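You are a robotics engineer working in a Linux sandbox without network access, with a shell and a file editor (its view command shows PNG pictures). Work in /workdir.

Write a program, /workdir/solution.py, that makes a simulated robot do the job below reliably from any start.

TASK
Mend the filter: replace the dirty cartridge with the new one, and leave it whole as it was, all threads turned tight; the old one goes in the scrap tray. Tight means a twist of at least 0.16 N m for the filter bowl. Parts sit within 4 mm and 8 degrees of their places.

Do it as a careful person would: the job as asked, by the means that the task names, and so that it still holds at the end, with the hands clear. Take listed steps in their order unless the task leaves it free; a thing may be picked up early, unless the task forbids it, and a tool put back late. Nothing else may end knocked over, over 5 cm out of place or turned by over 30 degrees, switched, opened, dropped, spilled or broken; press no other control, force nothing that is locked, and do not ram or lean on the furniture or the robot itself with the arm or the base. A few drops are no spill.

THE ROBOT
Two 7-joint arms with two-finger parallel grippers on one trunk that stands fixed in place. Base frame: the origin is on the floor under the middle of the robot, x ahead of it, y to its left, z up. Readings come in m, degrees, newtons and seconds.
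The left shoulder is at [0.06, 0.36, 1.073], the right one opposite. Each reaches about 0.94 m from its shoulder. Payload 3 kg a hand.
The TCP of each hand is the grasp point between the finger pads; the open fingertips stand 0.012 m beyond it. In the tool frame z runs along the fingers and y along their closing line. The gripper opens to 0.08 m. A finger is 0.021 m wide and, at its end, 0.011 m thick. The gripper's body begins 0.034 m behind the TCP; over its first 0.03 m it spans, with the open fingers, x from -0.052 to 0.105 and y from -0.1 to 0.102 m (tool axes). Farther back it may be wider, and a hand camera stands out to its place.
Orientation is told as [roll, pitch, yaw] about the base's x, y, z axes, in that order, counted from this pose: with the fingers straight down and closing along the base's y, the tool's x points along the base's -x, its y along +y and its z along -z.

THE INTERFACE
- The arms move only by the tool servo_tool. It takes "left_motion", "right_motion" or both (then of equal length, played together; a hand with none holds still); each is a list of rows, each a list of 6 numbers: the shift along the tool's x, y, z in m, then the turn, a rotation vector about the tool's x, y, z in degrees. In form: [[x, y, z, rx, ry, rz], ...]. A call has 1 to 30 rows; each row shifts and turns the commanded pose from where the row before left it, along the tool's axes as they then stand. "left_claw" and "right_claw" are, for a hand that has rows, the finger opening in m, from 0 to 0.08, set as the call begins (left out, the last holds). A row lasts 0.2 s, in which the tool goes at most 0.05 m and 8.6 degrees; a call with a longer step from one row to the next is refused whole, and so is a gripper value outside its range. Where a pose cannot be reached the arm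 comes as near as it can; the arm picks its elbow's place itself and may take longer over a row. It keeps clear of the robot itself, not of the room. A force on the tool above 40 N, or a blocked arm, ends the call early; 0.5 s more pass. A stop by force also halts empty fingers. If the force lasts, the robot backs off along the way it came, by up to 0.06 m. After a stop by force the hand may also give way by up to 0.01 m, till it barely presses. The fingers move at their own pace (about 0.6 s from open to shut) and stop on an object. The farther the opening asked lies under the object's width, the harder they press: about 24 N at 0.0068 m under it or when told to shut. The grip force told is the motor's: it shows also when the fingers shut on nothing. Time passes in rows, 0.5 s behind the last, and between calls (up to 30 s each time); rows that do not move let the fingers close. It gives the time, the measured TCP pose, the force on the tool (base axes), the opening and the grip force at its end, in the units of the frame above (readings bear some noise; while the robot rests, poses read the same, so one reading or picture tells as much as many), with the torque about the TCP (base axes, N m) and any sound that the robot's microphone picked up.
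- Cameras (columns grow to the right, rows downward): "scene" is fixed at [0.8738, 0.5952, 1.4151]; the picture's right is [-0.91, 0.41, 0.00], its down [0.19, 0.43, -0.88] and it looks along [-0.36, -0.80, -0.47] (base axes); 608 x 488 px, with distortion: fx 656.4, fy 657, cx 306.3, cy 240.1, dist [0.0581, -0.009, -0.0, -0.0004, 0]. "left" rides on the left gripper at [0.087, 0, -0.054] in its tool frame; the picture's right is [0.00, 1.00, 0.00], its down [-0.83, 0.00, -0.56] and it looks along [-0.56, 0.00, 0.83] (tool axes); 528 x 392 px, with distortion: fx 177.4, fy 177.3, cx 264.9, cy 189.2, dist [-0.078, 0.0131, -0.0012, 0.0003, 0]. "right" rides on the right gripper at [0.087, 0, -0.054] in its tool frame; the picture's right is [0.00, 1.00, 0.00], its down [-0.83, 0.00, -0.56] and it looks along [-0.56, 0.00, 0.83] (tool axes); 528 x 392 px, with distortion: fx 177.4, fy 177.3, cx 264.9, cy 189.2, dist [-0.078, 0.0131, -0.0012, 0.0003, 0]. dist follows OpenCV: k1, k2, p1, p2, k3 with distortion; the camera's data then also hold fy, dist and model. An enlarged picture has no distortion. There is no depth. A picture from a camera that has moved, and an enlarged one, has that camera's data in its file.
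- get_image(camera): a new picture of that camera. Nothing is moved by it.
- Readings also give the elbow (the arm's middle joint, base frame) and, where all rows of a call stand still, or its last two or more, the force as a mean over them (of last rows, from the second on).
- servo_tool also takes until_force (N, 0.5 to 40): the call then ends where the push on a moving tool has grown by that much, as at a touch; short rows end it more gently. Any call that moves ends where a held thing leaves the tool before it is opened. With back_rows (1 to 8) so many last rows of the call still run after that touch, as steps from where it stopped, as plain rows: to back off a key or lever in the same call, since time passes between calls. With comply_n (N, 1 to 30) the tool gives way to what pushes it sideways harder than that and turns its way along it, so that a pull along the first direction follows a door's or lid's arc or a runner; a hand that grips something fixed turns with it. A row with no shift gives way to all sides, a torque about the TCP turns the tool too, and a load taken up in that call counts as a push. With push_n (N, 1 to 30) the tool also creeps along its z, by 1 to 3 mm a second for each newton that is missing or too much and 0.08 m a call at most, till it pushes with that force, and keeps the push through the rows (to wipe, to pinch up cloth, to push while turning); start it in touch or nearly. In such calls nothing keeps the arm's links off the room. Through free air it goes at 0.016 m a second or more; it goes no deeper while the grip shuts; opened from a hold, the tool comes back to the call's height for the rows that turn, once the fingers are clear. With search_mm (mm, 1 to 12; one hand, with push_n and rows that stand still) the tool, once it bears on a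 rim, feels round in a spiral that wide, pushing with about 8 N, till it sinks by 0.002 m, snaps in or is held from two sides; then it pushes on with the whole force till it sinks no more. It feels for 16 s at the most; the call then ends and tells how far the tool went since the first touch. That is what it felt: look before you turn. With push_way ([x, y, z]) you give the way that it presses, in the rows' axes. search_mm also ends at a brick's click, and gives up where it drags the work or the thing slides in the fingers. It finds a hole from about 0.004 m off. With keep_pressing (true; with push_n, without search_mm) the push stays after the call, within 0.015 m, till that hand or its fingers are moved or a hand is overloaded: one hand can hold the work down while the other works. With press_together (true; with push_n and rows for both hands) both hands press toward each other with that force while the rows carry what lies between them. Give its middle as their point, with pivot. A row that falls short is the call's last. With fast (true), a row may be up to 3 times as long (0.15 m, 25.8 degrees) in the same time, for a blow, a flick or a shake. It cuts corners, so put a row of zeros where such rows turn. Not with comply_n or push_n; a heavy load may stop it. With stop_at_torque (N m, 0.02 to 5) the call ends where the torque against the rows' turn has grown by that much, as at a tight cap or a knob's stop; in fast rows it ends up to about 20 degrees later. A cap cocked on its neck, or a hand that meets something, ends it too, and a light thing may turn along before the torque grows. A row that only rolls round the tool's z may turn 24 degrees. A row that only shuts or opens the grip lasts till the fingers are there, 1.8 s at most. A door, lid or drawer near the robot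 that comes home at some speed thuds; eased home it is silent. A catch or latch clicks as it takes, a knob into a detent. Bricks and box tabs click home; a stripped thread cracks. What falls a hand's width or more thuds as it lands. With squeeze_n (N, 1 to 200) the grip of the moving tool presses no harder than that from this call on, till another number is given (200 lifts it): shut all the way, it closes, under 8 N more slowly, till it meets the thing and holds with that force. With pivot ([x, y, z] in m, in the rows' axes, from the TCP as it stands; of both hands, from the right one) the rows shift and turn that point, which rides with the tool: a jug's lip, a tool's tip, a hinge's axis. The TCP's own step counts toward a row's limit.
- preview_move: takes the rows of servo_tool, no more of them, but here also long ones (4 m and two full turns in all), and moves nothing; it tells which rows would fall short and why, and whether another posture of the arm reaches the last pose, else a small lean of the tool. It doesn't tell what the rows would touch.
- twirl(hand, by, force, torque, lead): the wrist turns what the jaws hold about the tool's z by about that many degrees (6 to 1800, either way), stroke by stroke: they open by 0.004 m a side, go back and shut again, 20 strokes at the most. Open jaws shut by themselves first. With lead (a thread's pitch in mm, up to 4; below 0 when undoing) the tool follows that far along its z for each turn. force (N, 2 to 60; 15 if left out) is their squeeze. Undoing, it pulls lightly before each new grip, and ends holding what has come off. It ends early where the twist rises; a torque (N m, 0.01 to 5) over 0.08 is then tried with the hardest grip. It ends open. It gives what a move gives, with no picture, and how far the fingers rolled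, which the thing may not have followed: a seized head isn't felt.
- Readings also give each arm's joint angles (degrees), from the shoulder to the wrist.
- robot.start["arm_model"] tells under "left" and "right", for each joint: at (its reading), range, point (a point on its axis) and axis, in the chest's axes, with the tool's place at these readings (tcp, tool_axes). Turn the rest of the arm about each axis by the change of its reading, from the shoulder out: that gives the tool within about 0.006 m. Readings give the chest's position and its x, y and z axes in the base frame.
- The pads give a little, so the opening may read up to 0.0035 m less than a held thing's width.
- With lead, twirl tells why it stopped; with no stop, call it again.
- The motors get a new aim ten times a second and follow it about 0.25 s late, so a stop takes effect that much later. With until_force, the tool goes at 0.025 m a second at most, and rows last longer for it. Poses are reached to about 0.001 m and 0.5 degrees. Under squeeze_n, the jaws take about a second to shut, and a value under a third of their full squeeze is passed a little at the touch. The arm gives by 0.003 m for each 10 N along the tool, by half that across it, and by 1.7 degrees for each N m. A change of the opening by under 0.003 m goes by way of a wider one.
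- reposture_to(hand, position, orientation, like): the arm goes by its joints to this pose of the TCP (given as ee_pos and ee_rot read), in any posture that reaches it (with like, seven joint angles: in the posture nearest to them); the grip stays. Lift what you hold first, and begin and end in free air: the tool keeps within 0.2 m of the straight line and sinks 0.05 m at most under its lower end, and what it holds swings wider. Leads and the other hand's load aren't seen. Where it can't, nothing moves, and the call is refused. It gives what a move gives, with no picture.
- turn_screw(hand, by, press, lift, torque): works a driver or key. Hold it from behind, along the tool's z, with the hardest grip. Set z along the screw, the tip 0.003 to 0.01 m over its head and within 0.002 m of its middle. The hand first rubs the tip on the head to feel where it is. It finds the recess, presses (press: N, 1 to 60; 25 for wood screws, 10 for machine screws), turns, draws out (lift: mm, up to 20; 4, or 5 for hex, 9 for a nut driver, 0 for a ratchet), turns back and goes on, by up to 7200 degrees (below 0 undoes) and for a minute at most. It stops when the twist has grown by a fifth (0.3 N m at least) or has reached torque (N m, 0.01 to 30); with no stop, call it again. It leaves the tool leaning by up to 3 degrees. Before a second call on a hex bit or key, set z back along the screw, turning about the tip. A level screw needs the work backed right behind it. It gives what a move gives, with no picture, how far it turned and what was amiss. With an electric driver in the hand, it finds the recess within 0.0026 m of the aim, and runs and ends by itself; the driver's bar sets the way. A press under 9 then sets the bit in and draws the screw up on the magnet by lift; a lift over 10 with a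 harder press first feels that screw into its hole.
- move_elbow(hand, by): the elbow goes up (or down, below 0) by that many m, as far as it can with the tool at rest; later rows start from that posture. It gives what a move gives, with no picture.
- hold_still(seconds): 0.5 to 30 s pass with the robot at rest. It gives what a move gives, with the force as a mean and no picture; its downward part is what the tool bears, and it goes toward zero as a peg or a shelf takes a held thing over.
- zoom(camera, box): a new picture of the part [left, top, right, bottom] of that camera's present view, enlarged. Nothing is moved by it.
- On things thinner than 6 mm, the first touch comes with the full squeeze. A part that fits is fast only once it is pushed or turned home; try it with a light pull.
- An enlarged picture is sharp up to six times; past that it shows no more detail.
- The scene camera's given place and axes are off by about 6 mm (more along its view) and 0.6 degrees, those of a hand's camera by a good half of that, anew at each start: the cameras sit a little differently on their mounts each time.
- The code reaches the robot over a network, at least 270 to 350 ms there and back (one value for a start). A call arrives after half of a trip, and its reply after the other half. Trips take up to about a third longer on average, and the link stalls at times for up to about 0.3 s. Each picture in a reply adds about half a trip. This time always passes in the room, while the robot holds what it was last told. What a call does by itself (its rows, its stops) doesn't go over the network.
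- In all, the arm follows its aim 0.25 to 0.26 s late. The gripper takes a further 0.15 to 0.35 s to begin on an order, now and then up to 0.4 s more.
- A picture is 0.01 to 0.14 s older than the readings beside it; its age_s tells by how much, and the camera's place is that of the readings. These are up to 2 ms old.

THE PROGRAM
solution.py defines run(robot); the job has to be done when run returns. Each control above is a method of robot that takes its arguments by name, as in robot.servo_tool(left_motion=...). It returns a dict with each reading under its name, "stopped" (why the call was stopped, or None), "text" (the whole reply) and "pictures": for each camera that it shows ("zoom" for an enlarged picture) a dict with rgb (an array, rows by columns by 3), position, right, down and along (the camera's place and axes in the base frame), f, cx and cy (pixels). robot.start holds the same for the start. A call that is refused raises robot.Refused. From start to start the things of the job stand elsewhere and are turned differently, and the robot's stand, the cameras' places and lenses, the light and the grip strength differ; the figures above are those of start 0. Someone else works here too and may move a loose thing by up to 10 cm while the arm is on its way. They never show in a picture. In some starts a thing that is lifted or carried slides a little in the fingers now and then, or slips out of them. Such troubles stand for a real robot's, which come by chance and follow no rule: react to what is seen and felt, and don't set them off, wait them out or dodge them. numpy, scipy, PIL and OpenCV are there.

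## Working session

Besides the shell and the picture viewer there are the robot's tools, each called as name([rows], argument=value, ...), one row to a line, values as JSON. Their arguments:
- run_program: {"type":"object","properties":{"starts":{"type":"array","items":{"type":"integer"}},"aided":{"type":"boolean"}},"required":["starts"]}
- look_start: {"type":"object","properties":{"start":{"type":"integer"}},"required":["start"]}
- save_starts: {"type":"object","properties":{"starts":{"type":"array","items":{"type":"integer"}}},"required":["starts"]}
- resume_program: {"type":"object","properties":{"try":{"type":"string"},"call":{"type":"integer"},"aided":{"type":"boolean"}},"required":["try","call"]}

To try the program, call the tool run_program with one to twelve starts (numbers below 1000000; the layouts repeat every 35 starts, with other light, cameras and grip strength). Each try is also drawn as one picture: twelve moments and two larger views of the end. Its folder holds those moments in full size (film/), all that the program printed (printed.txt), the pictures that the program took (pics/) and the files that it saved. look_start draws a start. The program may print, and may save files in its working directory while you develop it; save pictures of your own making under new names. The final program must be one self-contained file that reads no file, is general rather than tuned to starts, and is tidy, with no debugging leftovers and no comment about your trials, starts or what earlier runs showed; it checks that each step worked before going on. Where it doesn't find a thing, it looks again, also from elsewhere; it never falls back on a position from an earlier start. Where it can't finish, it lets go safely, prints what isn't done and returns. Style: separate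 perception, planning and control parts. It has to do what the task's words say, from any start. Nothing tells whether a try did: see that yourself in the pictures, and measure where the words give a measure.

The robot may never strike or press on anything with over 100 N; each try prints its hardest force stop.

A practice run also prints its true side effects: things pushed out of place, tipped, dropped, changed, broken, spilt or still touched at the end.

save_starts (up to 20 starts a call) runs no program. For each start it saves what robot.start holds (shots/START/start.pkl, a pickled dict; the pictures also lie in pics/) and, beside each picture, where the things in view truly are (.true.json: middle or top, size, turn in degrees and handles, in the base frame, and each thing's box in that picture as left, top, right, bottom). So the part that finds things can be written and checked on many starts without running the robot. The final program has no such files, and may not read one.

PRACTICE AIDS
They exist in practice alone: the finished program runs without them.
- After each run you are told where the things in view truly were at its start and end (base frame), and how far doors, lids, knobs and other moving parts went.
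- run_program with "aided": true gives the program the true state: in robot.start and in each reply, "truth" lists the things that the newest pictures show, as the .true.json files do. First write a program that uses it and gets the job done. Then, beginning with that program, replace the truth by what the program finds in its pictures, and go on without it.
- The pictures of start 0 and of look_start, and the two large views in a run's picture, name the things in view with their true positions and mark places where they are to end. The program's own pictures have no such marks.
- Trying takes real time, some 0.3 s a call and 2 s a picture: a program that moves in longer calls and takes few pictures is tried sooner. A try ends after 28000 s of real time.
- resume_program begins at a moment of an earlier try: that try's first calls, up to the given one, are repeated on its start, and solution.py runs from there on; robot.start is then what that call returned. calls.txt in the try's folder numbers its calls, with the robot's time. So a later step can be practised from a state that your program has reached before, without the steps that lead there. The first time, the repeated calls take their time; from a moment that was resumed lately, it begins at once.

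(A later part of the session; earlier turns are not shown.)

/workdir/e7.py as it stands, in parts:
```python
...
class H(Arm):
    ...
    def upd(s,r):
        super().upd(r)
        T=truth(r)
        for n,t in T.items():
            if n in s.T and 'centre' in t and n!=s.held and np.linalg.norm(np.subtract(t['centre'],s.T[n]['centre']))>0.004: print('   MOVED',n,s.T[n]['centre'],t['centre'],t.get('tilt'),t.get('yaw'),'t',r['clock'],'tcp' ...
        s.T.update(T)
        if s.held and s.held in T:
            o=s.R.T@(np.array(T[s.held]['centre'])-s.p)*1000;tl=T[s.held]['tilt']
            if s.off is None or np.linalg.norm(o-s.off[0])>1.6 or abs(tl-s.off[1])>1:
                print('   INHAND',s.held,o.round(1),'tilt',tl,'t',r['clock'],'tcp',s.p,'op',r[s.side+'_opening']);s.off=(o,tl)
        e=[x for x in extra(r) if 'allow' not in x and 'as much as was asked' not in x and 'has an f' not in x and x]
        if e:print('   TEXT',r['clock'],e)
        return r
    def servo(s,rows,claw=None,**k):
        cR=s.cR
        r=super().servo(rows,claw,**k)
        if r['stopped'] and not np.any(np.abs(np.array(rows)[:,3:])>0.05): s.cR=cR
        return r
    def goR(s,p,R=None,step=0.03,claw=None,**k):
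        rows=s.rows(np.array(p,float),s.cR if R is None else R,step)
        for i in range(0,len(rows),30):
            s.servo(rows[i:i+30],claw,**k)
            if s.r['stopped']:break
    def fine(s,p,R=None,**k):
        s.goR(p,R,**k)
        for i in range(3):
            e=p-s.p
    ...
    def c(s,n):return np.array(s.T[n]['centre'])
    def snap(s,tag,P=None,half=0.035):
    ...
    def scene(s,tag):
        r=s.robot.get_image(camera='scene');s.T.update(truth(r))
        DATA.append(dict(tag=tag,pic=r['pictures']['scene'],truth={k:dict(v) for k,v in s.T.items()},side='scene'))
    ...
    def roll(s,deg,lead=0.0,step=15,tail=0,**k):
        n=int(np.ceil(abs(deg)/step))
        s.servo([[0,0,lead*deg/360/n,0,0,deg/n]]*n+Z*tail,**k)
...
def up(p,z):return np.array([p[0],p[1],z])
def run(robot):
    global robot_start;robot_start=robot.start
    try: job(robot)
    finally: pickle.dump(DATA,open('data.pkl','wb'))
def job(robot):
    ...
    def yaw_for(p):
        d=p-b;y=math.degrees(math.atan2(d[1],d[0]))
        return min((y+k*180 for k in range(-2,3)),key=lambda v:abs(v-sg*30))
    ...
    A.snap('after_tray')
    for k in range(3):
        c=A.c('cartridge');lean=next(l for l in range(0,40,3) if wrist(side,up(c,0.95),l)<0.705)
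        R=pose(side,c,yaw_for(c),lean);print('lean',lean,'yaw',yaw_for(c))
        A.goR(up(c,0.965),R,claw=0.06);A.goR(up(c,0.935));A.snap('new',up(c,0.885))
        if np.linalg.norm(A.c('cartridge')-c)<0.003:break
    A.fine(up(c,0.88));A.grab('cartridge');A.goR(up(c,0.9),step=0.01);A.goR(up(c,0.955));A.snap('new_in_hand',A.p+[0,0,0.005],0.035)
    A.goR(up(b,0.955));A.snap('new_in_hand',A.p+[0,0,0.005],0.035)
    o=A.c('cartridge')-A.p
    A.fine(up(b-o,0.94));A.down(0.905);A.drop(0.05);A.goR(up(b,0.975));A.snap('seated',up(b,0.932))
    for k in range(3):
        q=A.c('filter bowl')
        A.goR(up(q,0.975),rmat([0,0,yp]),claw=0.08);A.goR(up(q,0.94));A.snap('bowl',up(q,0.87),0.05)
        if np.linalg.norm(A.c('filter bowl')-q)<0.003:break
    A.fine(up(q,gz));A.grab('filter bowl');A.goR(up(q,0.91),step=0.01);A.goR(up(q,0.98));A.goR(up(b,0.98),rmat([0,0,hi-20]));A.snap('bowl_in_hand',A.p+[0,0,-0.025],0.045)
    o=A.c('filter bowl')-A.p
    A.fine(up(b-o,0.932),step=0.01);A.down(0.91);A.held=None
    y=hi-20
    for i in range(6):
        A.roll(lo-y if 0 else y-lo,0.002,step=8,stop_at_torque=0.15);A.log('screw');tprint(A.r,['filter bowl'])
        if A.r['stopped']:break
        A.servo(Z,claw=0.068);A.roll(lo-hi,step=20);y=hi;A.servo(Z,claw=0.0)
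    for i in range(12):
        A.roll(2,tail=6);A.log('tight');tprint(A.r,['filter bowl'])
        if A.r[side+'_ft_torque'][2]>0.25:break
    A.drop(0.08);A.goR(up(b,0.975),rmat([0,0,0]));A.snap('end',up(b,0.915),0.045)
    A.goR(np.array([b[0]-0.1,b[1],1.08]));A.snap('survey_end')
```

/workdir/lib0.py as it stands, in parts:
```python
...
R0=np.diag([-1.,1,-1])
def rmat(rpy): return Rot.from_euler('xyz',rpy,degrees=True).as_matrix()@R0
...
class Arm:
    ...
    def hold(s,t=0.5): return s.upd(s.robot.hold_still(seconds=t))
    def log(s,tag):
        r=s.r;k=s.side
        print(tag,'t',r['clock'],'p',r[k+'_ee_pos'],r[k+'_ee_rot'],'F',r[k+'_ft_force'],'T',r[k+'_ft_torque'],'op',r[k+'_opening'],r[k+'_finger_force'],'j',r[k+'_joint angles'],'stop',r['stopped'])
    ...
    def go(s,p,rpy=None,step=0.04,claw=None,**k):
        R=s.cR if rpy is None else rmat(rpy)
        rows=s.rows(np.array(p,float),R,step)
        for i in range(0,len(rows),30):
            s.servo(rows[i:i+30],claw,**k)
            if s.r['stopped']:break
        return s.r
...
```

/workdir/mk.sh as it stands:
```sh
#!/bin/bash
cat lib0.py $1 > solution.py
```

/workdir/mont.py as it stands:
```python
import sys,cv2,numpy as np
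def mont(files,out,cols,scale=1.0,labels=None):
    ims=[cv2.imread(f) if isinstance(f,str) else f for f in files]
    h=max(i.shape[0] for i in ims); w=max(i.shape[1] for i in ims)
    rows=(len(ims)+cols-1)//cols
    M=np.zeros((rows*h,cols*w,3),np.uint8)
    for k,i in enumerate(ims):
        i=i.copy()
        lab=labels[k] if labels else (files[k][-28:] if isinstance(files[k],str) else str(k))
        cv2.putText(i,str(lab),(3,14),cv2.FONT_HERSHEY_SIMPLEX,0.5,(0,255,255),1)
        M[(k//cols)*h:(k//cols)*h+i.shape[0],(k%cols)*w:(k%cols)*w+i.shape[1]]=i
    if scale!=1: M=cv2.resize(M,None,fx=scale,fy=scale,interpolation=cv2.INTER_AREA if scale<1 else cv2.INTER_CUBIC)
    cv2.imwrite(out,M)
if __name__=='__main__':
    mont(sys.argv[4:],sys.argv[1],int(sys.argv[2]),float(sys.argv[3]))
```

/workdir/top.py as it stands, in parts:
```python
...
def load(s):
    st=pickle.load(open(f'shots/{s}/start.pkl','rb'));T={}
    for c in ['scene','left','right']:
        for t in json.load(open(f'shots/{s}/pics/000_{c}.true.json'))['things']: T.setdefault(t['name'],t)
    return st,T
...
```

```bash
cd /workdir; python3 - <<'E'
s=open('e7.py').read()
s=s.replace("""    def goR(s,p,R=None,step=0.03,claw=None,**k):
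        rows=s.rows(np.array(p,float),s.cR if R is None else R,step)
""","""    def goR(s,p,R=None,step=0.03,claw=None,**k):
        if R is not None:
            def yw(R):
                y=Rot.from_matrix(R@R0).as_euler('xyz',degrees=True)[2]
                return (y+110)%360-110 if s.side=='right' else (y+250)%360-250
            if abs(yw(R)-yw(s.cR))>150: s.goR(s.cp,rmat([0,0,(yw(R)+yw(s.cR))/2]))
        rows=s.rows(np.array(p,float),s.cR if R is None else R,step)
""")
s=s.replace("        if e:print('   TEXT',r['clock'],e)\n","        if e:print('   TEXT',r['clock'],e)\n        if 'out of reach' in r['text']: raise Stop()\n        if s.held and r[s.side+'_opening']<0.02:\n            s.held=None;s.hold(2);s.scene('lost');s.snap('lost');print('LOST',{k:(v.get('centre'),v.get('tilt'),v.get('yaw')) for k,v in s.T.items()});raise Stop()\n")
s=s.replace("DATA=[]","""DATA=[]
import builtins
LOG=open('log.txt','w')
def print(*a): builtins.print(*a,file=LOG,flush=True)
class Stop(Exception):pass""")
s=s.replace("    finally: pickle","    except Stop: builtins.print('STOPPED')\n    finally: pickle")
s=s.replace("    o=A.c('cartridge')-A.p\n","    A.goR(up(b,0.955),rmat([0,0,yaw_for(c)]));o=A.c('cartridge')-A.p\n")
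s=s.replace("for i in range(12):\n        A.roll(2,","for i in range(6):\n        A.roll(3,")
open('e7.py','w').write(s)
E
./mk.sh e7.py
```

```text
(no output)
```

run_program(starts=[1,2,3,4,5,8,17,22,26,28,30,33], aided=true)

```text
start 1: the program ran to its end; ended at 214 s after 111 calls; force stops 0; side effects: none; picture: runs/010_start1/film.png
truly, at the start (base frame, m): cartridge middle [0.434, 0.1, 0.872], turned -12.0 degrees; filter bowl middle [0.64, -0.015, 0.91], turned -90.0 degrees; dirty cartridge middle [0.64, -0.015, 0.91], turned -90.0 degrees; scrap top [0.493, -0.054, 0.854], turned -20.0 degrees; blue t-shirt middle [0.532, 0.269, 0.876]; scrap tray middle [0.493, -0.054, 0.861], turned -20.0 degrees; cup pallet middle [0.75, 0.445, 0.875], turned -90.0 degrees
truly, at the end (base frame, m): cartridge middle [0.64, -0.014, 0.91], turned -18.0 degrees; filter bowl middle [0.64, -0.015, 0.91], turned -89.0 degrees; dirty cartridge middle [0.493, -0.054, 0.876], turned -90.0 degrees; scrap top [0.493, -0.054, 0.854], turned -20.0 degrees; scrap tray middle [0.493, -0.054, 0.861], turned -20.0 degrees; blue t-shirt middle [0.532, 0.269, 0.876]

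start 2: the program ran to its end; ended at 204 s after 113 calls; force stops 0; side effects: none; picture: runs/010_start2/film.png
truly, at the start (base frame, m): cartridge middle [0.661, -0.012, 0.872], turned 18.0 degrees; filter bowl middle [0.74, -0.115, 0.91], turned -90.0 degrees; dirty cartridge middle [0.74, -0.115, 0.91], turned -90.0 degrees; scrap top [0.596, -0.128, 0.854], turned -88.0 degrees; blue t-shirt middle [0.632, 0.169, 0.876]; scrap tray middle [0.596, -0.128, 0.861], turned -88.0 degrees; cup pallet middle [0.85, 0.345, 0.875], turned -90.0 degrees
truly, at the end (base frame, m): cartridge middle [0.741, -0.114, 0.91], turned 18.0 degrees; filter bowl middle [0.74, -0.115, 0.91], turned -91.0 degrees; dirty cartridge middle [0.596, -0.127, 0.876], turned -90.0 degrees; scrap top [0.596, -0.128, 0.854], turned -88.0 degrees; scrap tray middle [0.596, -0.128, 0.861], turned -88.0 degrees; blue t-shirt middle [0.632, 0.169, 0.876]

start 3: the program ran to its end; ended at 207 s after 111 calls; force stops 0; side effects: none; picture: runs/010_start3/film.png
truly, at the start (base frame, m): cartridge middle [0.602, -0.036, 0.872], turned -176.0 degrees; filter bowl middle [0.64, 0.035, 0.91], turned -90.0 degrees; dirty cartridge middle [0.64, 0.035, 0.91], turned -90.0 degrees; scrap top [0.475, 0.009, 0.854], turned -97.0 degrees; blue t-shirt middle [0.532, 0.319, 0.876]; scrap tray middle [0.475, 0.009, 0.861], turned -97.0 degrees
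truly, at the end (base frame, m): cartridge middle [0.639, 0.035, 0.91], turned -176.0 degrees; filter bowl middle [0.64, 0.035, 0.91], turned -84.0 degrees; dirty cartridge middle [0.475, 0.01, 0.876], turned -90.0 degrees; scrap top [0.475, 0.009, 0.854], turned -97.0 degrees; scrap tray middle [0.475, 0.009, 0.861], turned -97.0 degrees; blue t-shirt middle [0.532, 0.319, 0.876]

start 4: the program ran to its end; ended at 208 s after 113 calls; force stops 0; side effects: none; picture: runs/010_start4/film.png
truly, at the start (base frame, m): cartridge middle [0.531, 0.065, 0.872], turned -58.0 degrees; filter bowl middle [0.69, -0.065, 0.91], turned -90.0 degrees; dirty cartridge middle [0.69, -0.065, 0.91], turned -90.0 degrees; scrap top [0.539, -0.072, 0.854], turned -32.0 degrees; blue t-shirt middle [0.582, 0.219, 0.876]; cup pallet middle [0.8, 0.395, 0.875], turned -90.0 degrees; scrap tray middle [0.539, -0.072, 0.861], turned -32.0 degrees
truly, at the end (base frame, m): cartridge middle [0.689, -0.065, 0.91], turned -58.0 degrees; filter bowl middle [0.69, -0.065, 0.91], turned -93.0 degrees; dirty cartridge middle [0.54, -0.072, 0.876], turned -90.0 degrees; scrap top [0.539, -0.072, 0.854], turned -32.0 degrees; scrap tray middle [0.539, -0.072, 0.861], turned -32.0 degrees; blue t-shirt middle [0.582, 0.219, 0.876]

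start 5: the program ran to its end; ended at 206 s after 112 calls; force stops 0; side effects: none; picture: runs/010_start5/film.png
truly, at the start (base frame, m): cartridge middle [0.727, -0.17, 0.872], turned -34.0 degrees; filter bowl middle [0.79, -0.115, 0.91], turned -90.0 degrees; dirty cartridge middle [0.79, -0.115, 0.91], turned -90.0 degrees; scrap top [0.63, -0.129, 0.854], turned -97.0 degrees; blue t-shirt middle [0.682, 0.169, 0.876]; scrap tray middle [0.63, -0.129, 0.861], turned -97.0 degrees
truly, at the end (base frame, m): cartridge middle [0.789, -0.115, 0.91], turned -33.0 degrees; filter bowl middle [0.79, -0.115, 0.91], turned -88.0 degrees; dirty cartridge middle [0.63, -0.13, 0.876], turned -90.0 degrees; scrap top [0.63, -0.129, 0.854], turned -97.0 degrees; scrap tray middle [0.63, -0.129, 0.861], turned -97.0 degrees; blue t-shirt middle [0.682, 0.169, 0.876]

start 8: the program ran to its end; ended at 196 s after 113 calls; force stops 0; side effects: none; picture: runs/010_start8/film.png
truly, at the start (base frame, m): cartridge middle [0.668, 0.171, 0.872], turned 73.0 degrees; filter bowl middle [0.74, 0.085, 0.91], turned -90.0 degrees; dirty cartridge middle [0.74, 0.085, 0.91], turned -90.0 degrees; scrap top [0.605, 0.034, 0.854], turned -91.0 degrees; blue t-shirt middle [0.633, 0.369, 0.876]; scrap tray middle [0.605, 0.034, 0.861], turned -91.0 degrees
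truly, at the end (base frame, m): cartridge middle [0.739, 0.084, 0.91], turned 72.0 degrees; filter bowl middle [0.74, 0.085, 0.91], turned -87.0 degrees; dirty cartridge middle [0.603, 0.034, 0.876], turned -90.0 degrees; scrap top [0.605, 0.034, 0.854], turned -91.0 degrees; scrap tray middle [0.605, 0.034, 0.861], turned -91.0 degrees; blue t-shirt middle [0.633, 0.369, 0.876]

start 17: the program ran to its end; ended at 199 s after 112 calls; force stops 0; side effects: none; picture: runs/010_start17/film.png
truly, at the start (base frame, m): cartridge middle [0.537, 0.019, 0.872], turned 42.0 degrees; filter bowl middle [0.64, -0.115, 0.91], turned -90.0 degrees; dirty cartridge middle [0.64, -0.115, 0.91], turned -90.0 degrees; scrap top [0.505, -0.13, 0.854], turned -138.0 degrees; blue t-shirt middle [0.532, 0.169, 0.876]; scrap tray middle [0.505, -0.13, 0.861], turned -138.0 degrees; cup pallet middle [0.75, 0.345, 0.875], turned -90.0 degrees
truly, at the end (base frame, m): cartridge middle [0.641, -0.114, 0.91], turned 42.0 degrees; filter bowl middle [0.64, -0.115, 0.91], turned -83.0 degrees; dirty cartridge middle [0.505, -0.13, 0.876], turned -90.0 degrees; scrap top [0.505, -0.13, 0.854], turned -138.0 degrees; scrap tray middle [0.505, -0.13, 0.861], turned -138.0 degrees; blue t-shirt middle [0.532, 0.169, 0.876]

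start 22: the program ran to its end; ended at 194 s after 108 calls; force stops 1, the hardest at 46 N; side effects: none; picture: runs/010_start22/film.png
truly, at the start (base frame, m): cartridge middle [0.624, 0.109, 0.872], turned -149.0 degrees; filter bowl middle [0.69, 0.035, 0.91], turned -90.0 degrees; dirty cartridge middle [0.69, 0.035, 0.91], turned -90.0 degrees; scrap top [0.541, -0.024, 0.854], turned -86.0 degrees; blue t-shirt middle [0.583, 0.319, 0.876]; cup pallet middle [0.8, 0.495, 0.875], turned -90.0 degrees; scrap tray middle [0.541, -0.024, 0.861], turned -86.0 degrees
truly, at the end (base frame, m): cartridge middle [0.645, -0.089, 0.865], turned -55.0 degrees; filter bowl middle [0.69, 0.035, 0.91], turned -83.0 degrees; dirty cartridge middle [0.541, -0.024, 0.876], turned -90.0 degrees; scrap top [0.541, -0.024, 0.854], turned -86.0 degrees; scrap tray middle [0.541, -0.024, 0.861], turned -86.0 degrees; blue t-shirt middle [0.583, 0.319, 0.876]

start 26: the program ran to its end; ended at 139 s after 88 calls; force stops 0; side effects: none; picture: runs/010_start26/film.png
truly, at the start (base frame, m): cartridge middle [0.826, -0.075, 0.872], turned 176.0 degrees; filter bowl middle [0.74, -0.015, 0.91], turned -90.0 degrees; dirty cartridge middle [0.74, -0.015, 0.91], turned -90.0 degrees; scrap top [0.618, 0.087, 0.854], turned -155.0 degrees; blue t-shirt middle [0.632, 0.269, 0.876]; scrap tray middle [0.618, 0.087, 0.861], turned -155.0 degrees
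truly, at the end (base frame, m): cartridge middle [0.74, -0.015, 0.91], turned -179.0 degrees; filter bowl middle [0.602, -0.066, 0.876], turned -140.0 degrees; dirty cartridge middle [0.619, 0.087, 0.876], turned -83.0 degrees; scrap top [0.618, 0.087, 0.854], turned -155.0 degrees; scrap tray middle [0.618, 0.087, 0.861], turned -155.0 degrees; blue t-shirt middle [0.632, 0.269, 0.876]
STOPPED

start 28: the program ran to its end; ended at 208 s after 112 calls; force stops 0; side effects: none; picture: runs/010_start28/film.png
truly, at the start (base frame, m): cartridge middle [0.712, 0.019, 0.872], turned 13.0 degrees; filter bowl middle [0.69, 0.085, 0.91], turned -90.0 degrees; dirty cartridge middle [0.69, 0.085, 0.91], turned -90.0 degrees; scrap top [0.521, 0.046, 0.854], turned -77.0 degrees; blue t-shirt middle [0.583, 0.369, 0.876]; scrap tray middle [0.521, 0.046, 0.861], turned -77.0 degrees
truly, at the end (base frame, m): cartridge middle [0.689, 0.086, 0.91], turned 13.0 degrees; filter bowl middle [0.69, 0.085, 0.91], turned -89.0 degrees; dirty cartridge middle [0.521, 0.047, 0.876], turned -78.0 degrees; scrap top [0.521, 0.046, 0.854], turned -77.0 degrees; scrap tray middle [0.521, 0.046, 0.861], turned -77.0 degrees; blue t-shirt middle [0.583, 0.369, 0.876]

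start 30: the program ran to its end; ended at 207 s after 114 calls; force stops 1, the hardest at 40 N; side effects: none; picture: runs/010_start30/film.png
truly, at the start (base frame, m): cartridge middle [0.76, 0.2, 0.872], turned 111.0 degrees; filter bowl middle [0.74, 0.035, 0.91], turned -90.0 degrees; dirty cartridge middle [0.74, 0.035, 0.91], turned -90.0 degrees; scrap top [0.613, 0.041, 0.854], turned -13.0 degrees; blue t-shirt middle [0.633, 0.319, 0.876]; scrap tray middle [0.613, 0.041, 0.861], turned -13.0 degrees
truly, at the end (base frame, m): cartridge middle [0.812, -0.037, 0.872], turned -31.0 degrees; filter bowl middle [0.74, 0.035, 0.91], turned -87.0 degrees; dirty cartridge middle [0.612, 0.043, 0.876], turned -76.0 degrees; scrap top [0.613, 0.041, 0.854], turned -13.0 degrees; scrap tray middle [0.613, 0.041, 0.861], turned -13.0 degrees; blue t-shirt middle [0.632, 0.319, 0.876]

start 33: the program ran to its end; ended at 203 s after 112 calls; force stops 0; side effects: none; picture: runs/010_start33/film.png
truly, at the start (base frame, m): cartridge middle [0.768, -0.156, 0.872], turned -144.0 degrees; filter bowl middle [0.79, -0.065, 0.91], turned -90.0 degrees; dirty cartridge middle [0.79, -0.065, 0.91], turned -90.0 degrees; scrap top [0.645, -0.037, 0.854], turned -164.0 degrees; blue t-shirt middle [0.682, 0.219, 0.876]; scrap tray middle [0.645, -0.037, 0.861], turned -164.0 degrees
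truly, at the end (base frame, m): cartridge middle [0.791, -0.065, 0.91], turned -144.0 degrees; filter bowl middle [0.79, -0.065, 0.91], turned -89.0 degrees; dirty cartridge middle [0.646, -0.038, 0.876], turned -81.0 degrees; scrap top [0.645, -0.037, 0.854], turned -164.0 degrees; scrap tray middle [0.645, -0.037, 0.861], turned -164.0 degrees; blue t-shirt middle [0.682, 0.219, 0.876]
```

```bash
cd /workdir; for D in runs/010*; do echo == $D; grep -E "INHAND|MOVED|TEXT|LOST" $D/log.txt | grep -v "torque grew" | cut -c1-170; done
```

```text
== runs/010_start1
   MOVED filter bowl [0.64, -0.015, 0.914] [0.639, -0.014, 0.919] 0 -70.0 t 63.6 tcp [ 0.6395 -0.0148  0.9279]
   INHAND filter bowl [-0.4 -0.1  8.6] tilt 0 t 65.7 tcp [ 0.6393 -0.0153  0.9816] op 0.0486
   INHAND dirty cartridge [-0.4 -0.5  8. ] tilt 0 t 89.1 tcp [ 0.6396 -0.0155  0.918 ] op 0.0299
   INHAND cartridge [0.4 0.4 7.4] tilt 0 t 112.7 tcp [0.4342 0.0995 0.8794] op 0.03
   INHAND filter bowl [ 0.6 -0.3  7.6] tilt 0 t 137.8 tcp [0.5406 0.0848 0.8876] op 0.049
== runs/010_start17
   MOVED filter bowl [0.64, -0.115, 0.914] [0.641, -0.117, 0.919] 0 -70.0 t 63.1 tcp [ 0.64   -0.1163  0.9258]
   INHAND filter bowl [ 0.8 -0.   7. ] tilt 0 t 65.1 tcp [ 0.6403 -0.1166  0.982 ] op 0.0488
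   INHAND dirty cartridge [ 0.5 -0.2  7.8] tilt 0 t 85.2 tcp [ 0.6405 -0.1148  0.9178] op 0.0302
   INHAND cartridge [ 0.5 -0.2  7.9] tilt 0 t 109.5 tcp [0.5375 0.0197 0.8799] op 0.0298
   INHAND filter bowl [ 0.6 -0.1  6.3] tilt 0 t 136.2 tcp [ 0.7403 -0.0175  0.8863] op 0.0486
== runs/010_start2
   MOVED filter bowl [0.74, -0.115, 0.915] [0.739, -0.115, 0.92] 0 -69.0 t 61.9 tcp [ 0.7394 -0.1151  0.9283]
   INHAND filter bowl [-0.4 -0.1  7.3] tilt 0 t 63.9 tcp [ 0.7393 -0.1153  0.9823] op 0.0491
   INHAND dirty cartridge [ 0.4 -0.4  9. ] tilt 0 t 84.7 tcp [ 0.7404 -0.1146  0.919 ] op 0.0303
   INHAND cartridge [ 0.1 -0.1  7.9] tilt 0 t 106.0 tcp [ 0.6611 -0.012   0.8799] op 0.0289
   INHAND filter bowl [0.4 0.1 7.5] tilt 0 t 129.8 tcp [ 0.8302 -0.2163  0.8875] op 0.0491
== runs/010_start22
   MOVED filter bowl [0.69, 0.035, 0.914] [0.69, 0.035, 0.92] 0 -70.0 t 60.7 tcp [0.69   0.0352 0.9275]
   INHAND filter bowl [ 0.4 -0.3  7. ] tilt 0 t 62.8 tcp [0.6902 0.0345 0.981 ] op 0.0483
   INHAND filter bowl [-0.4  0.4 14.3] tilt 0 t 66.7 tcp [0.789  0.1345 0.8983] op 0.0483
   INHAND dirty cartridge [-0.1 -0.1  7.8] tilt 0 t 79.3 tcp [0.6899 0.0351 0.9178] op 0.0302
   INHAND cartridge [ 0.  -0.4  7.6] tilt 0 t 101.1 tcp [0.6243 0.1093 0.8796] op 0.0294
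   INHAND filter bowl [-0.4  0.3 14.9] tilt 0 t 124.1 tcp [0.7899 0.1336 0.8949] op 0.0482
   INHAND filter bowl [ 0.1 -0.4 28.2] tilt 1 t 125.4 tcp [0.7898 0.1334 0.9092] op 0.0486
   MOVED cartridge [0.69, 0.034, 0.91] [0.622, -0.056, 0.865] 90 125.0 t 128.8 tcp [0.6899 0.035  0.98  ]
   TEXT 133.5 ['stops so far: 1, the hardest at 46 N', 'stopped in row 1 (left hand): the force on the tool passed its limit at 46 N (the readings are from after the stop
   TEXT 134.5 ['stops so far: 1, the hardest at 46 N']
   TEXT 135.6 ['stops so far: 1, the hardest at 46 N']
   TEXT 140.7 ['stops so far: 1, the hardest at 46 N']
   TEXT 142.6 ['stops so far: 1, the hardest at 46 N']
   TEXT 145.4 ['stops so far: 1, the hardest at 46 N']
   TEXT 147.4 ['stops so far: 1, the hardest at 46 N']
   TEXT 153.0 ['stops so far: 1, the hardest at 46 N']
   TEXT 154.9 ['stops so far: 1, the hardest at 46 N']
   TEXT 157.8 ['stops so far: 1, the hardest at 46 N']
   TEXT 159.7 ['stops so far: 1, the hardest at 46 N']
   TEXT 165.4 ['stops so far: 1, the hardest at 46 N']
   TEXT 167.3 ['stops so far: 1, the hardest at 46 N']
   TEXT 170.2 ['stops so far: 1, the hardest at 46 N']
   TEXT 172.2 ['stops so far: 1, the hardest at 46 N']
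   TEXT 180.2 ['stops so far: 1, the hardest at 46 N']
   TEXT 182.4 ['stops so far: 1, the hardest at 46 N']
   TEXT 184.8 ['stops so far: 1, the hardest at 46 N']
   TEXT 186.2 ['stops so far: 1, the hardest at 46 N']
   TEXT 190.8 ['stops so far: 1, the hardest at 46 N']
   TEXT 193.2 ['stops so far: 1, the hardest at 46 N']
== runs/010_start26
   MOVED filter bowl [0.74, -0.016, 0.914] [0.74, -0.016, 0.92] 0 -69.0 t 62.5 tcp [ 0.7401 -0.0157  0.9271]
   INHAND filter bowl [-0.2  0.1  7.3] tilt 0 t 64.6 tcp [ 0.7403 -0.015   0.9823] op 0.049
   INHAND dirty cartridge [-0.   0.4  7.5] tilt 0 t 83.4 tcp [ 0.74   -0.0154  0.9175] op 0.03
   INHAND dirty cartridge [-0.1  0.2  9.3] tilt 0 t 85.0 tcp [ 0.7399 -0.0162  0.9503] op 0.03
   INHAND cartridge [0.6 0.4 4.7] tilt 7 t 106.2 tcp [ 0.8256 -0.0749  0.8797] op 0.0291
   INHAND cartridge [ 0.3 -0.6  4.7] tilt 5 t 112.8 tcp [ 0.7386 -0.0157  0.9547] op 0.0289
   INHAND filter bowl [0.1 0.2 7. ] tilt 0 t 131.8 tcp [ 0.6402 -0.1141  0.887 ] op 0.0484
   INHAND filter bowl [ -6.1  59.6 104.9] tilt 92 t 135.4 tcp [ 0.6396 -0.1129  0.9808] op 0.0001
   TEXT 135.4 ['stopped in row 3 (right hand): the held thing left the tool; the commanded pose is now the measured one']
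LOST {'cartridge': ([0.74, -0.015, 0.91], 0, -179.0), 'filter bowl': ([0.602, -0.066, 0.876], 92, -140.0), 'dirty cartridge': ([0.619, 0.087, 0.876], 0, -83.0), 'scrap': 
== runs/010_start28
   MOVED filter bowl [0.69, 0.085, 0.915] [0.689, 0.084, 0.921] 0 -69.0 t 64.9 tcp [0.6893 0.0838 0.9278]
   INHAND filter bowl [ 0.3 -0.1  7. ] tilt 0 t 66.9 tcp [0.6892 0.0853 0.981 ] op 0.048
   INHAND dirty cartridge [-0.2 -0.1  8.7] tilt 0 t 85.9 tcp [0.6898 0.0851 0.9187] op 0.03
   INHAND cartridge [-0.3  0.2  7.9] tilt 0 t 109.7 tcp [0.7117 0.0192 0.8799] op 0.03
   INHAND filter bowl [ 0.7 -0.2  6.8] tilt 0 t 134.0 tcp [0.5906 0.1836 0.8868] op 0.0481
== runs/010_start3
   MOVED filter bowl [0.639, 0.035, 0.915] [0.638, 0.035, 0.92] 0 -70.0 t 66.1 tcp [0.6388 0.0352 0.9283]
   INHAND filter bowl [ 1.4 -0.2  7.5] tilt 0 t 68.2 tcp [0.641  0.034  0.9805] op 0.0483
   INHAND dirty cartridge [-0.3 -0.1  7.4] tilt 0 t 86.0 tcp [0.6397 0.0351 0.9174] op 0.0301
   INHAND cartridge [0.5 0.  8.5] tilt 0 t 111.2 tcp [ 0.6018 -0.0364  0.8805] op 0.0299
   MOVED cartridge [0.639, 0.036, 0.916] [0.639, 0.035, 0.91] 0 -176.0 t 123.7 tcp [0.6381 0.0358 0.9242]
   INHAND filter bowl [-0.3  0.3  7.9] tilt 0 t 139.2 tcp [0.74   0.1336 0.8879] op 0.0481
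== runs/010_start30
   MOVED filter bowl [0.74, 0.034, 0.914] [0.738, 0.035, 0.918] 0 -69.0 t 61.5 tcp [0.7394 0.0355 0.9279]
   INHAND filter bowl [ 0.8 -0.5  9.7] tilt 0 t 63.6 tcp [0.7394 0.0349 0.9787] op 0.0481
   INHAND dirty cartridge [0.6 0.3 7.8] tilt 0 t 84.3 tcp [0.7406 0.0347 0.9178] op 0.0299
   INHAND cartridge [ 0.6 -0.1  7.1] tilt 0 t 109.0 tcp [0.76   0.1994 0.8791] op 0.0296
   INHAND filter bowl [ 0.3 -0.4 10.3] tilt 0 t 133.2 tcp [0.6805 0.155  0.8903] op 0.048
   INHAND filter bowl [-0.8 -0.2 25.3] tilt 0 t 134.6 tcp [0.6788 0.1539 0.9113] op 0.0481
   MOVED cartridge [0.739, 0.034, 0.91] [0.812, -0.037, 0.872] 180 -31.0 t 139.1 tcp [0.7398 0.034  0.9803]
   INHAND filter bowl [-0.5  0.3 26.8] tilt 0 t 142.5 tcp [0.7394 0.0347 0.9408] op 0.0481
   INHAND filter bowl [ 0.4 -0.1 25.3] tilt 0 t 144.7 tcp [0.74   0.0351 0.9393] op 0.0481
   TEXT 144.7 ['stops so far: 1, the hardest at 40 N', 'stopped in row 1 (left hand): the force on the tool passed its limit at 40 N (the readings are from after the stop
   TEXT 146.2 ['stops so far: 1, the hardest at 40 N']
   TEXT 151.2 ['stops so far: 1, the hardest at 40 N']
   TEXT 152.6 ['stops so far: 1, the hardest at 40 N']
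   TEXT 155.5 ['stops so far: 1, the hardest at 40 N']
   TEXT 157.4 ['stops so far: 1, the hardest at 40 N']
   TEXT 163.0 ['stops so far: 1, the hardest at 40 N']
   TEXT 164.3 ['stops so far: 1, the hardest at 40 N']
   TEXT 167.1 ['stops so far: 1, the hardest at 40 N']
   TEXT 169.0 ['stops so far: 1, the hardest at 40 N']
   TEXT 174.8 ['stops so far: 1, the hardest at 40 N']
   TEXT 177.1 ['stops so far: 1, the hardest at 40 N']
   TEXT 180.2 ['stops so far: 1, the hardest at 40 N']
   TEXT 182.6 ['stops so far: 1, the hardest at 40 N']
   TEXT 190.5 ['stops so far: 1, the hardest at 40 N']
   TEXT 192.7 ['stops so far: 1, the hardest at 40 N']
   TEXT 194.9 ['stops so far: 1, the hardest at 40 N']
   TEXT 197.2 ['stops so far: 1, the hardest at 40 N']
   TEXT 199.3 ['stops so far: 1, the hardest at 40 N']
   TEXT 203.9 ['stops so far: 1, the hardest at 40 N']
   TEXT 206.4 ['stops so far: 1, the hardest at 40 N']
== runs/010_start33
   MOVED filter bowl [0.79, -0.065, 0.914] [0.79, -0.065, 0.92] 0 -69.0 t 62.9 tcp [ 0.7898 -0.0651  0.9286]
   INHAND filter bowl [-0.2 -0.2  8.8] tilt 0 t 65.0 tcp [ 0.7891 -0.0652  0.9828] op 0.049
   INHAND dirty cartridge [ 0.2 -0.4  7.3] tilt 0 t 84.7 tcp [ 0.7902 -0.0646  0.9173] op 0.03
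   INHAND cartridge [ 0.1 -0.   7.2] tilt 0 t 107.4 tcp [ 0.768  -0.1559  0.8792] op 0.0291
   INHAND filter bowl [-0.5 -0.   9.3] tilt 0 t 134.7 tcp [ 0.5885 -0.1642  0.8893] op 0.0486
== runs/010_start4
   MOVED filter bowl [0.69, -0.065, 0.914] [0.689, -0.066, 0.918] 0 -69.0 t 64.9 tcp [ 0.6889 -0.0661  0.9264]
   INHAND filter bowl [ 0.  -0.4  8. ] tilt 0 t 66.9 tcp [ 0.6898 -0.0653  0.982 ] op 0.0495
   INHAND dirty cartridge [0.2 0.2 8. ] tilt 0 t 89.2 tcp [ 0.6902 -0.0652  0.918 ] op 0.0303
   INHAND cartridge [0.  0.5 8.5] tilt 0 t 110.6 tcp [0.5307 0.0646 0.8805] op 0.0303
   INHAND filter bowl [ 0.1 -0.8  7.5] tilt 0 t 133.4 tcp [ 0.7896 -0.1665  0.8875] op 0.0487
== runs/010_start5
   MOVED filter bowl [0.79, -0.115, 0.915] [0.789, -0.115, 0.92] 0 -69.0 t 63.9 tcp [ 0.7886 -0.1149  0.927 ]
   INHAND filter bowl [0.  0.4 7.1] tilt 0 t 65.9 tcp [ 0.7902 -0.1157  0.9811] op 0.049
   INHAND dirty cartridge [-0.2  0.4  7.9] tilt 0 t 87.5 tcp [ 0.7898 -0.1154  0.9179] op 0.0296
   INHAND cartridge [-0.3 -0.1  8. ] tilt 0 t 109.2 tcp [ 0.7267 -0.1701  0.88  ] op 0.029
   INHAND filter bowl [-0.1 -0.2  6.8] tilt 0 t 134.7 tcp [0.7101 0.0062 0.8868] op 0.049
== runs/010_start8
   MOVED filter bowl [0.74, 0.085, 0.916] [0.741, 0.085, 0.92] 0 -69.0 t 59.4 tcp [0.7407 0.0853 0.9275]
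   INHAND filter bowl [ 0.1  0.  11. ] tilt 0 t 61.4 tcp [0.7411 0.085  0.982 ] op 0.0482
   INHAND dirty cartridge [ 0.8 -0.   7.7] tilt 0 t 80.3 tcp [0.7408 0.085  0.9177] op 0.0298
   INHAND cartridge [-0.6  0.   8.3] tilt 0 t 102.8 tcp [0.6676 0.1705 0.8803] op 0.03
   MOVED cartridge [0.742, 0.086, 0.922] [0.739, 0.084, 0.91] 0 72.0 t 114.2 tcp [0.7424 0.087  0.9305]
   INHAND filter bowl [0.3 0.4 8.5] tilt 0 t 127.3 tcp [0.8205 0.206  0.8895] op 0.048
   INHAND filter bowl [ 0.7 -0.1 13.7] tilt 0 t 132.1 tcp [0.7416 0.0862 0.9807] op 0.048
```

```bash
cd /workdir; cat > data.py <<'E'
import pickle,glob,numpy as np,cv2
from mont import mont
def runs(pat='runs/010*'):
    return {d.split('/')[-1]:pickle.load(open(d+'/data.pkl','rb')) for d in sorted(glob.glob(pat)) if glob.glob(d+'/data.pkl')}
def bgr(e): return e['pic']['rgb'][...,::-1].copy()
E
python3 - <<'E'
from data import *
R=runs()
D=R['010_start30']
mont([bgr(e) for e in D],'v/a.png',5,0.7,[e['tag'] for e in D])
D=R['010_start26'][-2:]+[e for k in ['010_start22','010_start8'] for e in R[k] if e['tag'] in('bowl_in_hand',)]
mont([bgr(e) for e in D],'v/b.png',4,0.8,[e['tag'] for e in D])
E
```

```text
(no output)
```

View /workdir/v/a.png

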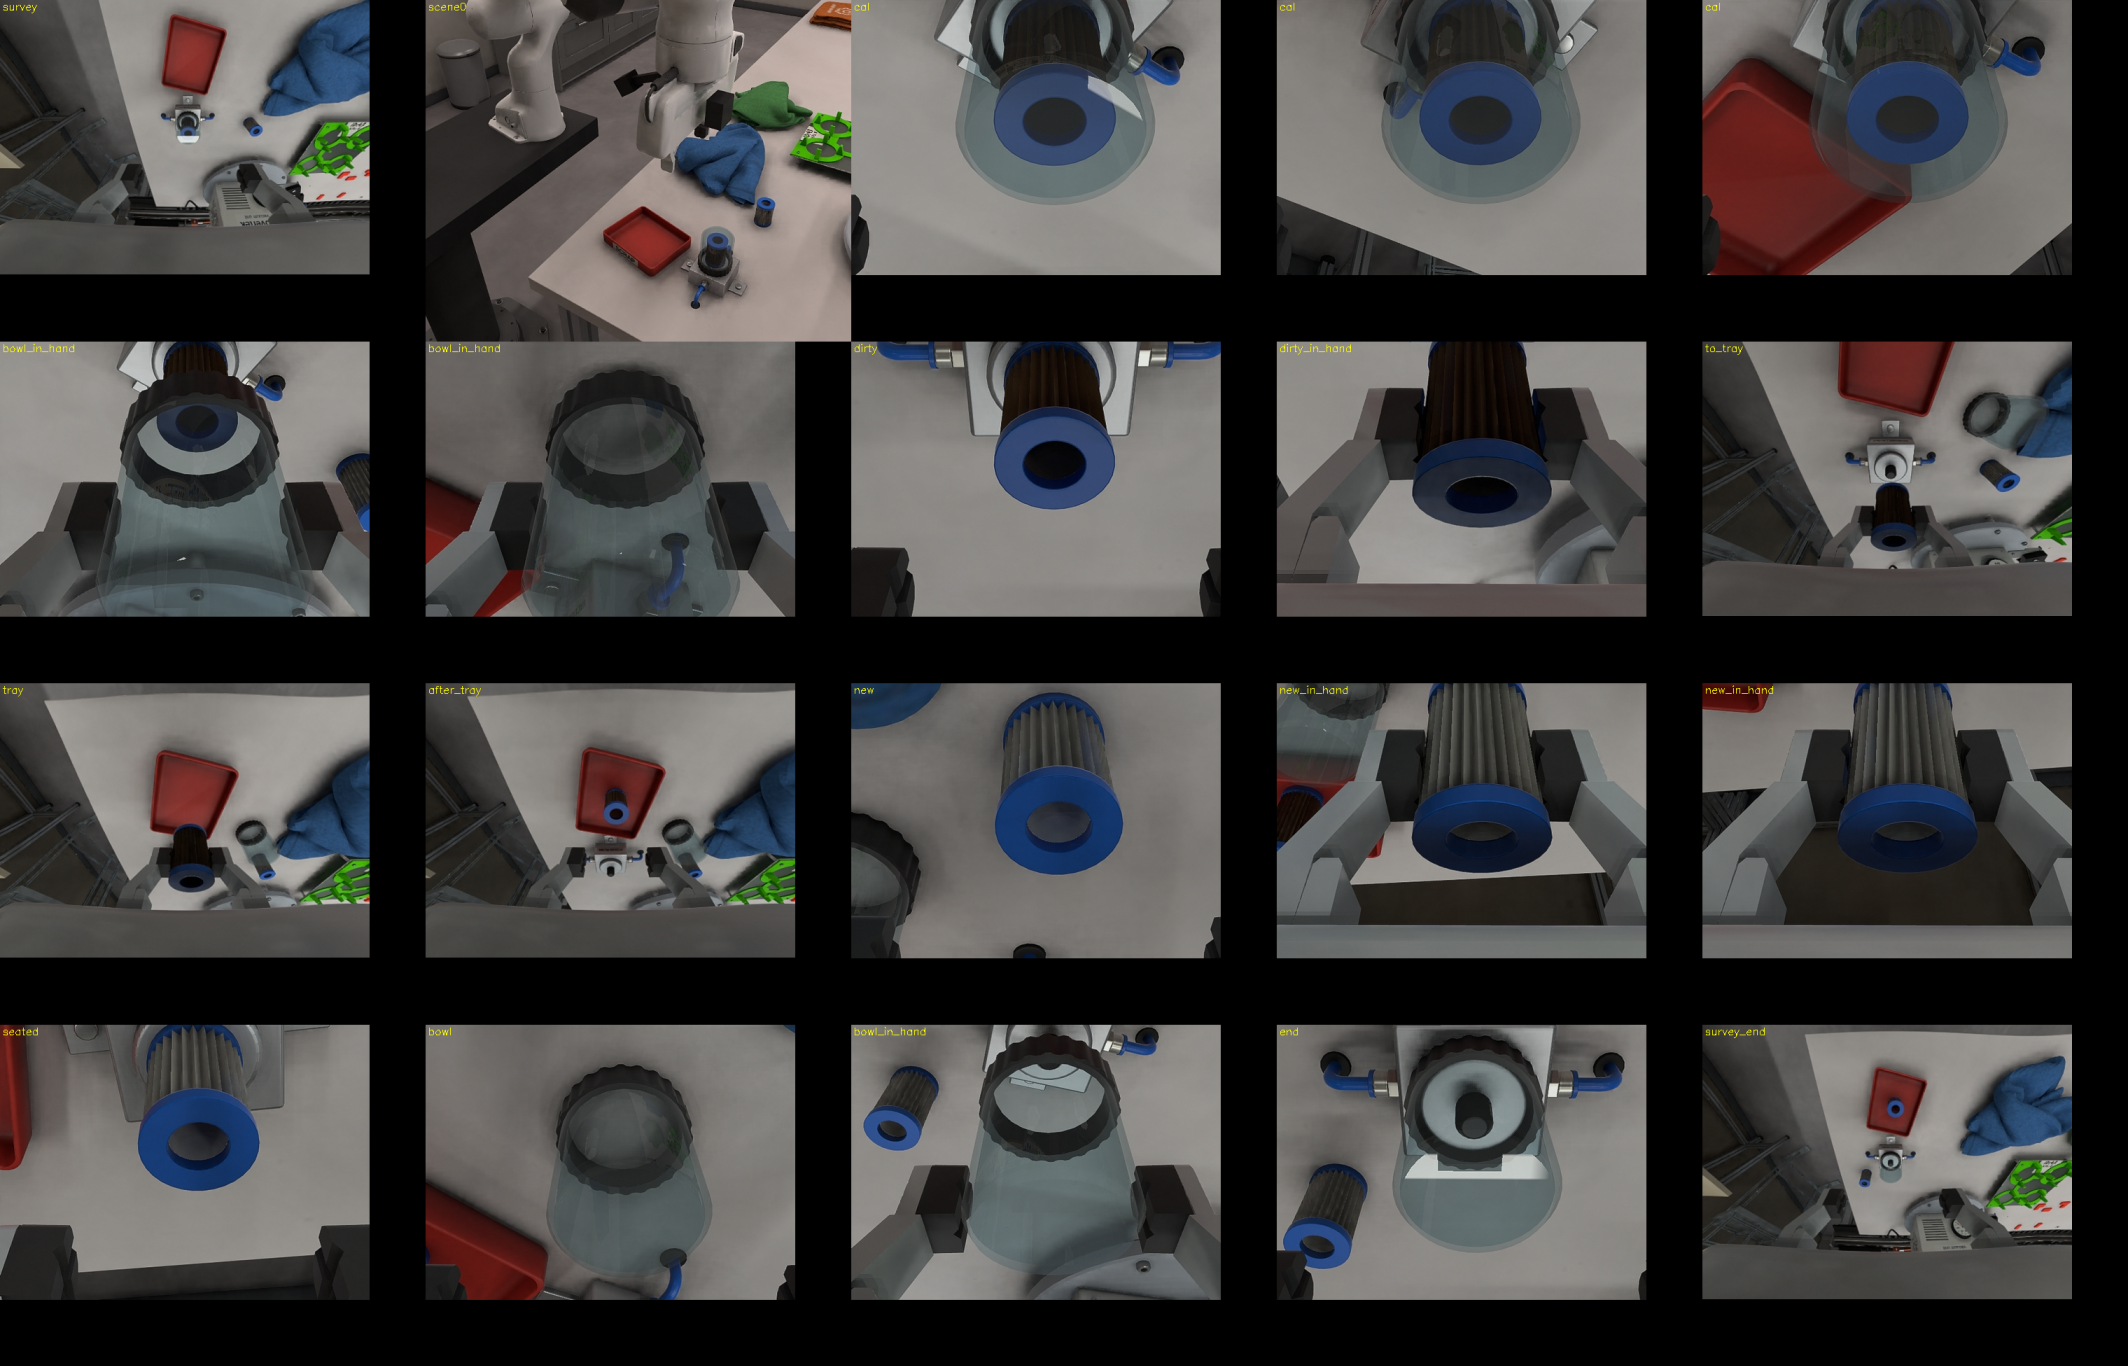

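View /workdir/v/b.png

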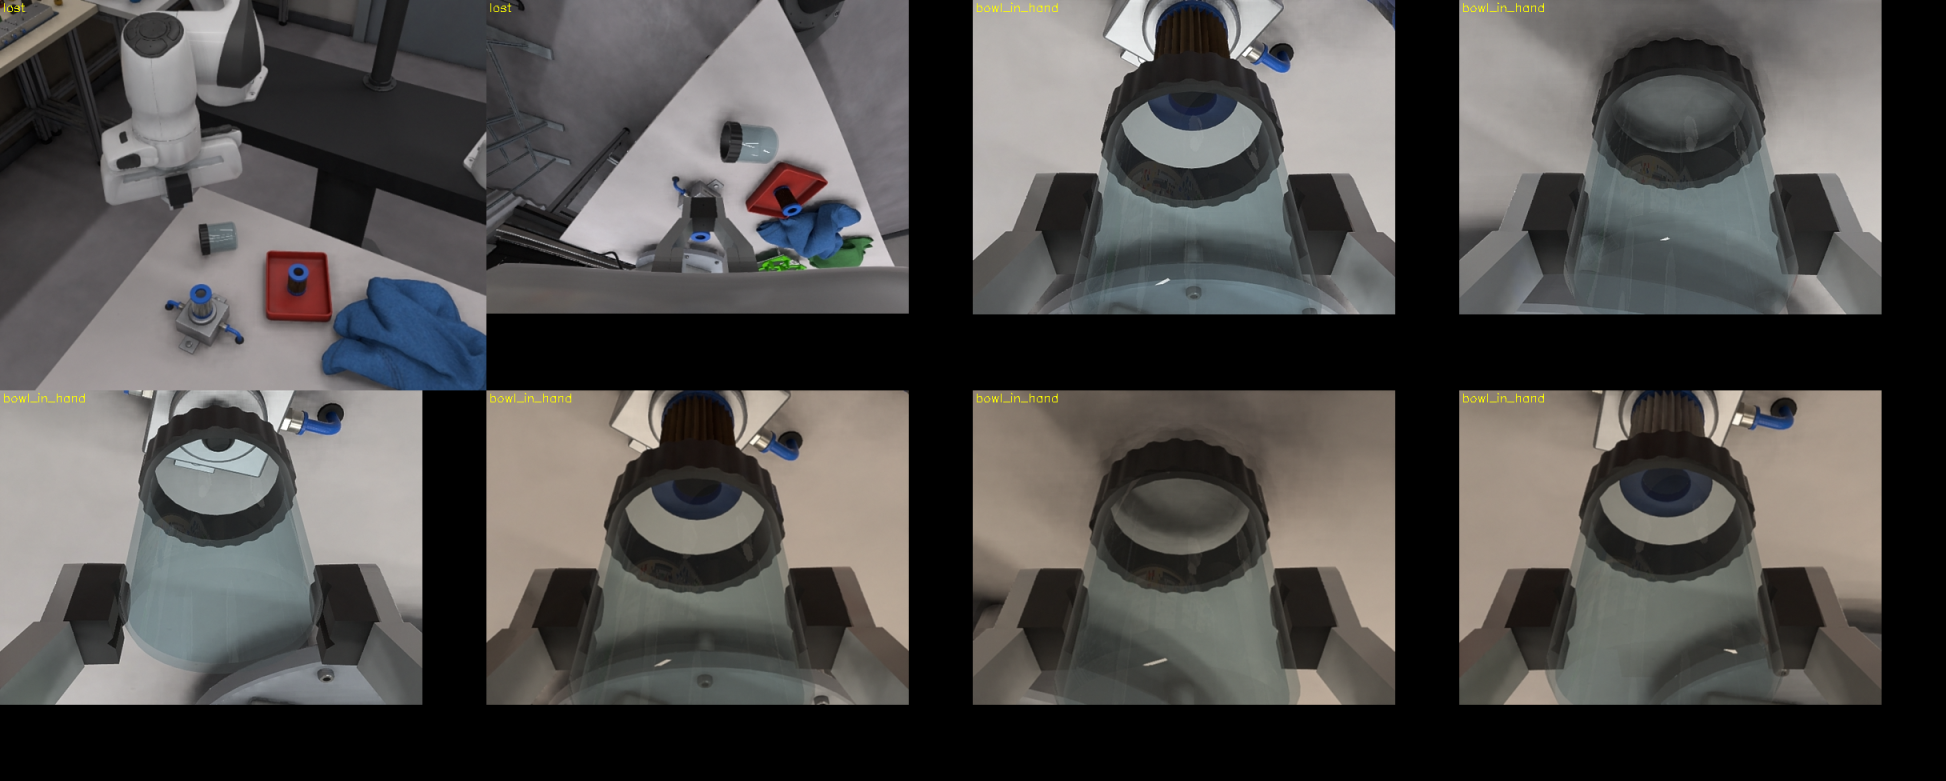

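```bash
cd /workdir; tail -4 runs/010_start26/calls.txt; cat > e8.py <<'E'
def tilt(yaw,lean):
    return rmat([0,0,yaw])@Rot.from_rotvec([0,lean,0],degrees=True).as_matrix()
def run(robot):
    A=Arm(robot,'right')
    A.go([0.62,-0.05,1.0],[0,0,30],claw=0.08);A.log('x')
    first=True
    for p in ([0.62,-0.05,0.89],[0.75,0.0,0.89]):
      for yaw in range(-90,240,30):
        out=[]
        for lean in (55,-30):
            R1=tilt(yaw,0);R2=tilt(yaw,lean)
            mid=np.array([p[0],p[1],1.0])
            rows=[[0,0,0,0,0,-(yaw-30)],[*(R1.T@(mid-A.cp)),0,0,0],[0,0,0,0,lean,0],[*(R2.T@(np.array(p)-mid)),0,0,0]]
            r=robot.preview_move(right_motion=[[float(v) for v in x] for x in rows])
            if first: print({k:v for k,v in r.items()});first=False
            out.append(r['text'][:110].replace('\n',' '))
        print(p[0],yaw,(R1[:,0]).round(1),out)
E
./mk.sh e8.py
```

```text
85 135.4 s servo_tool
86 138.3 s hold_still
87 138.6 s get_image
88 139.1 s get_image
```

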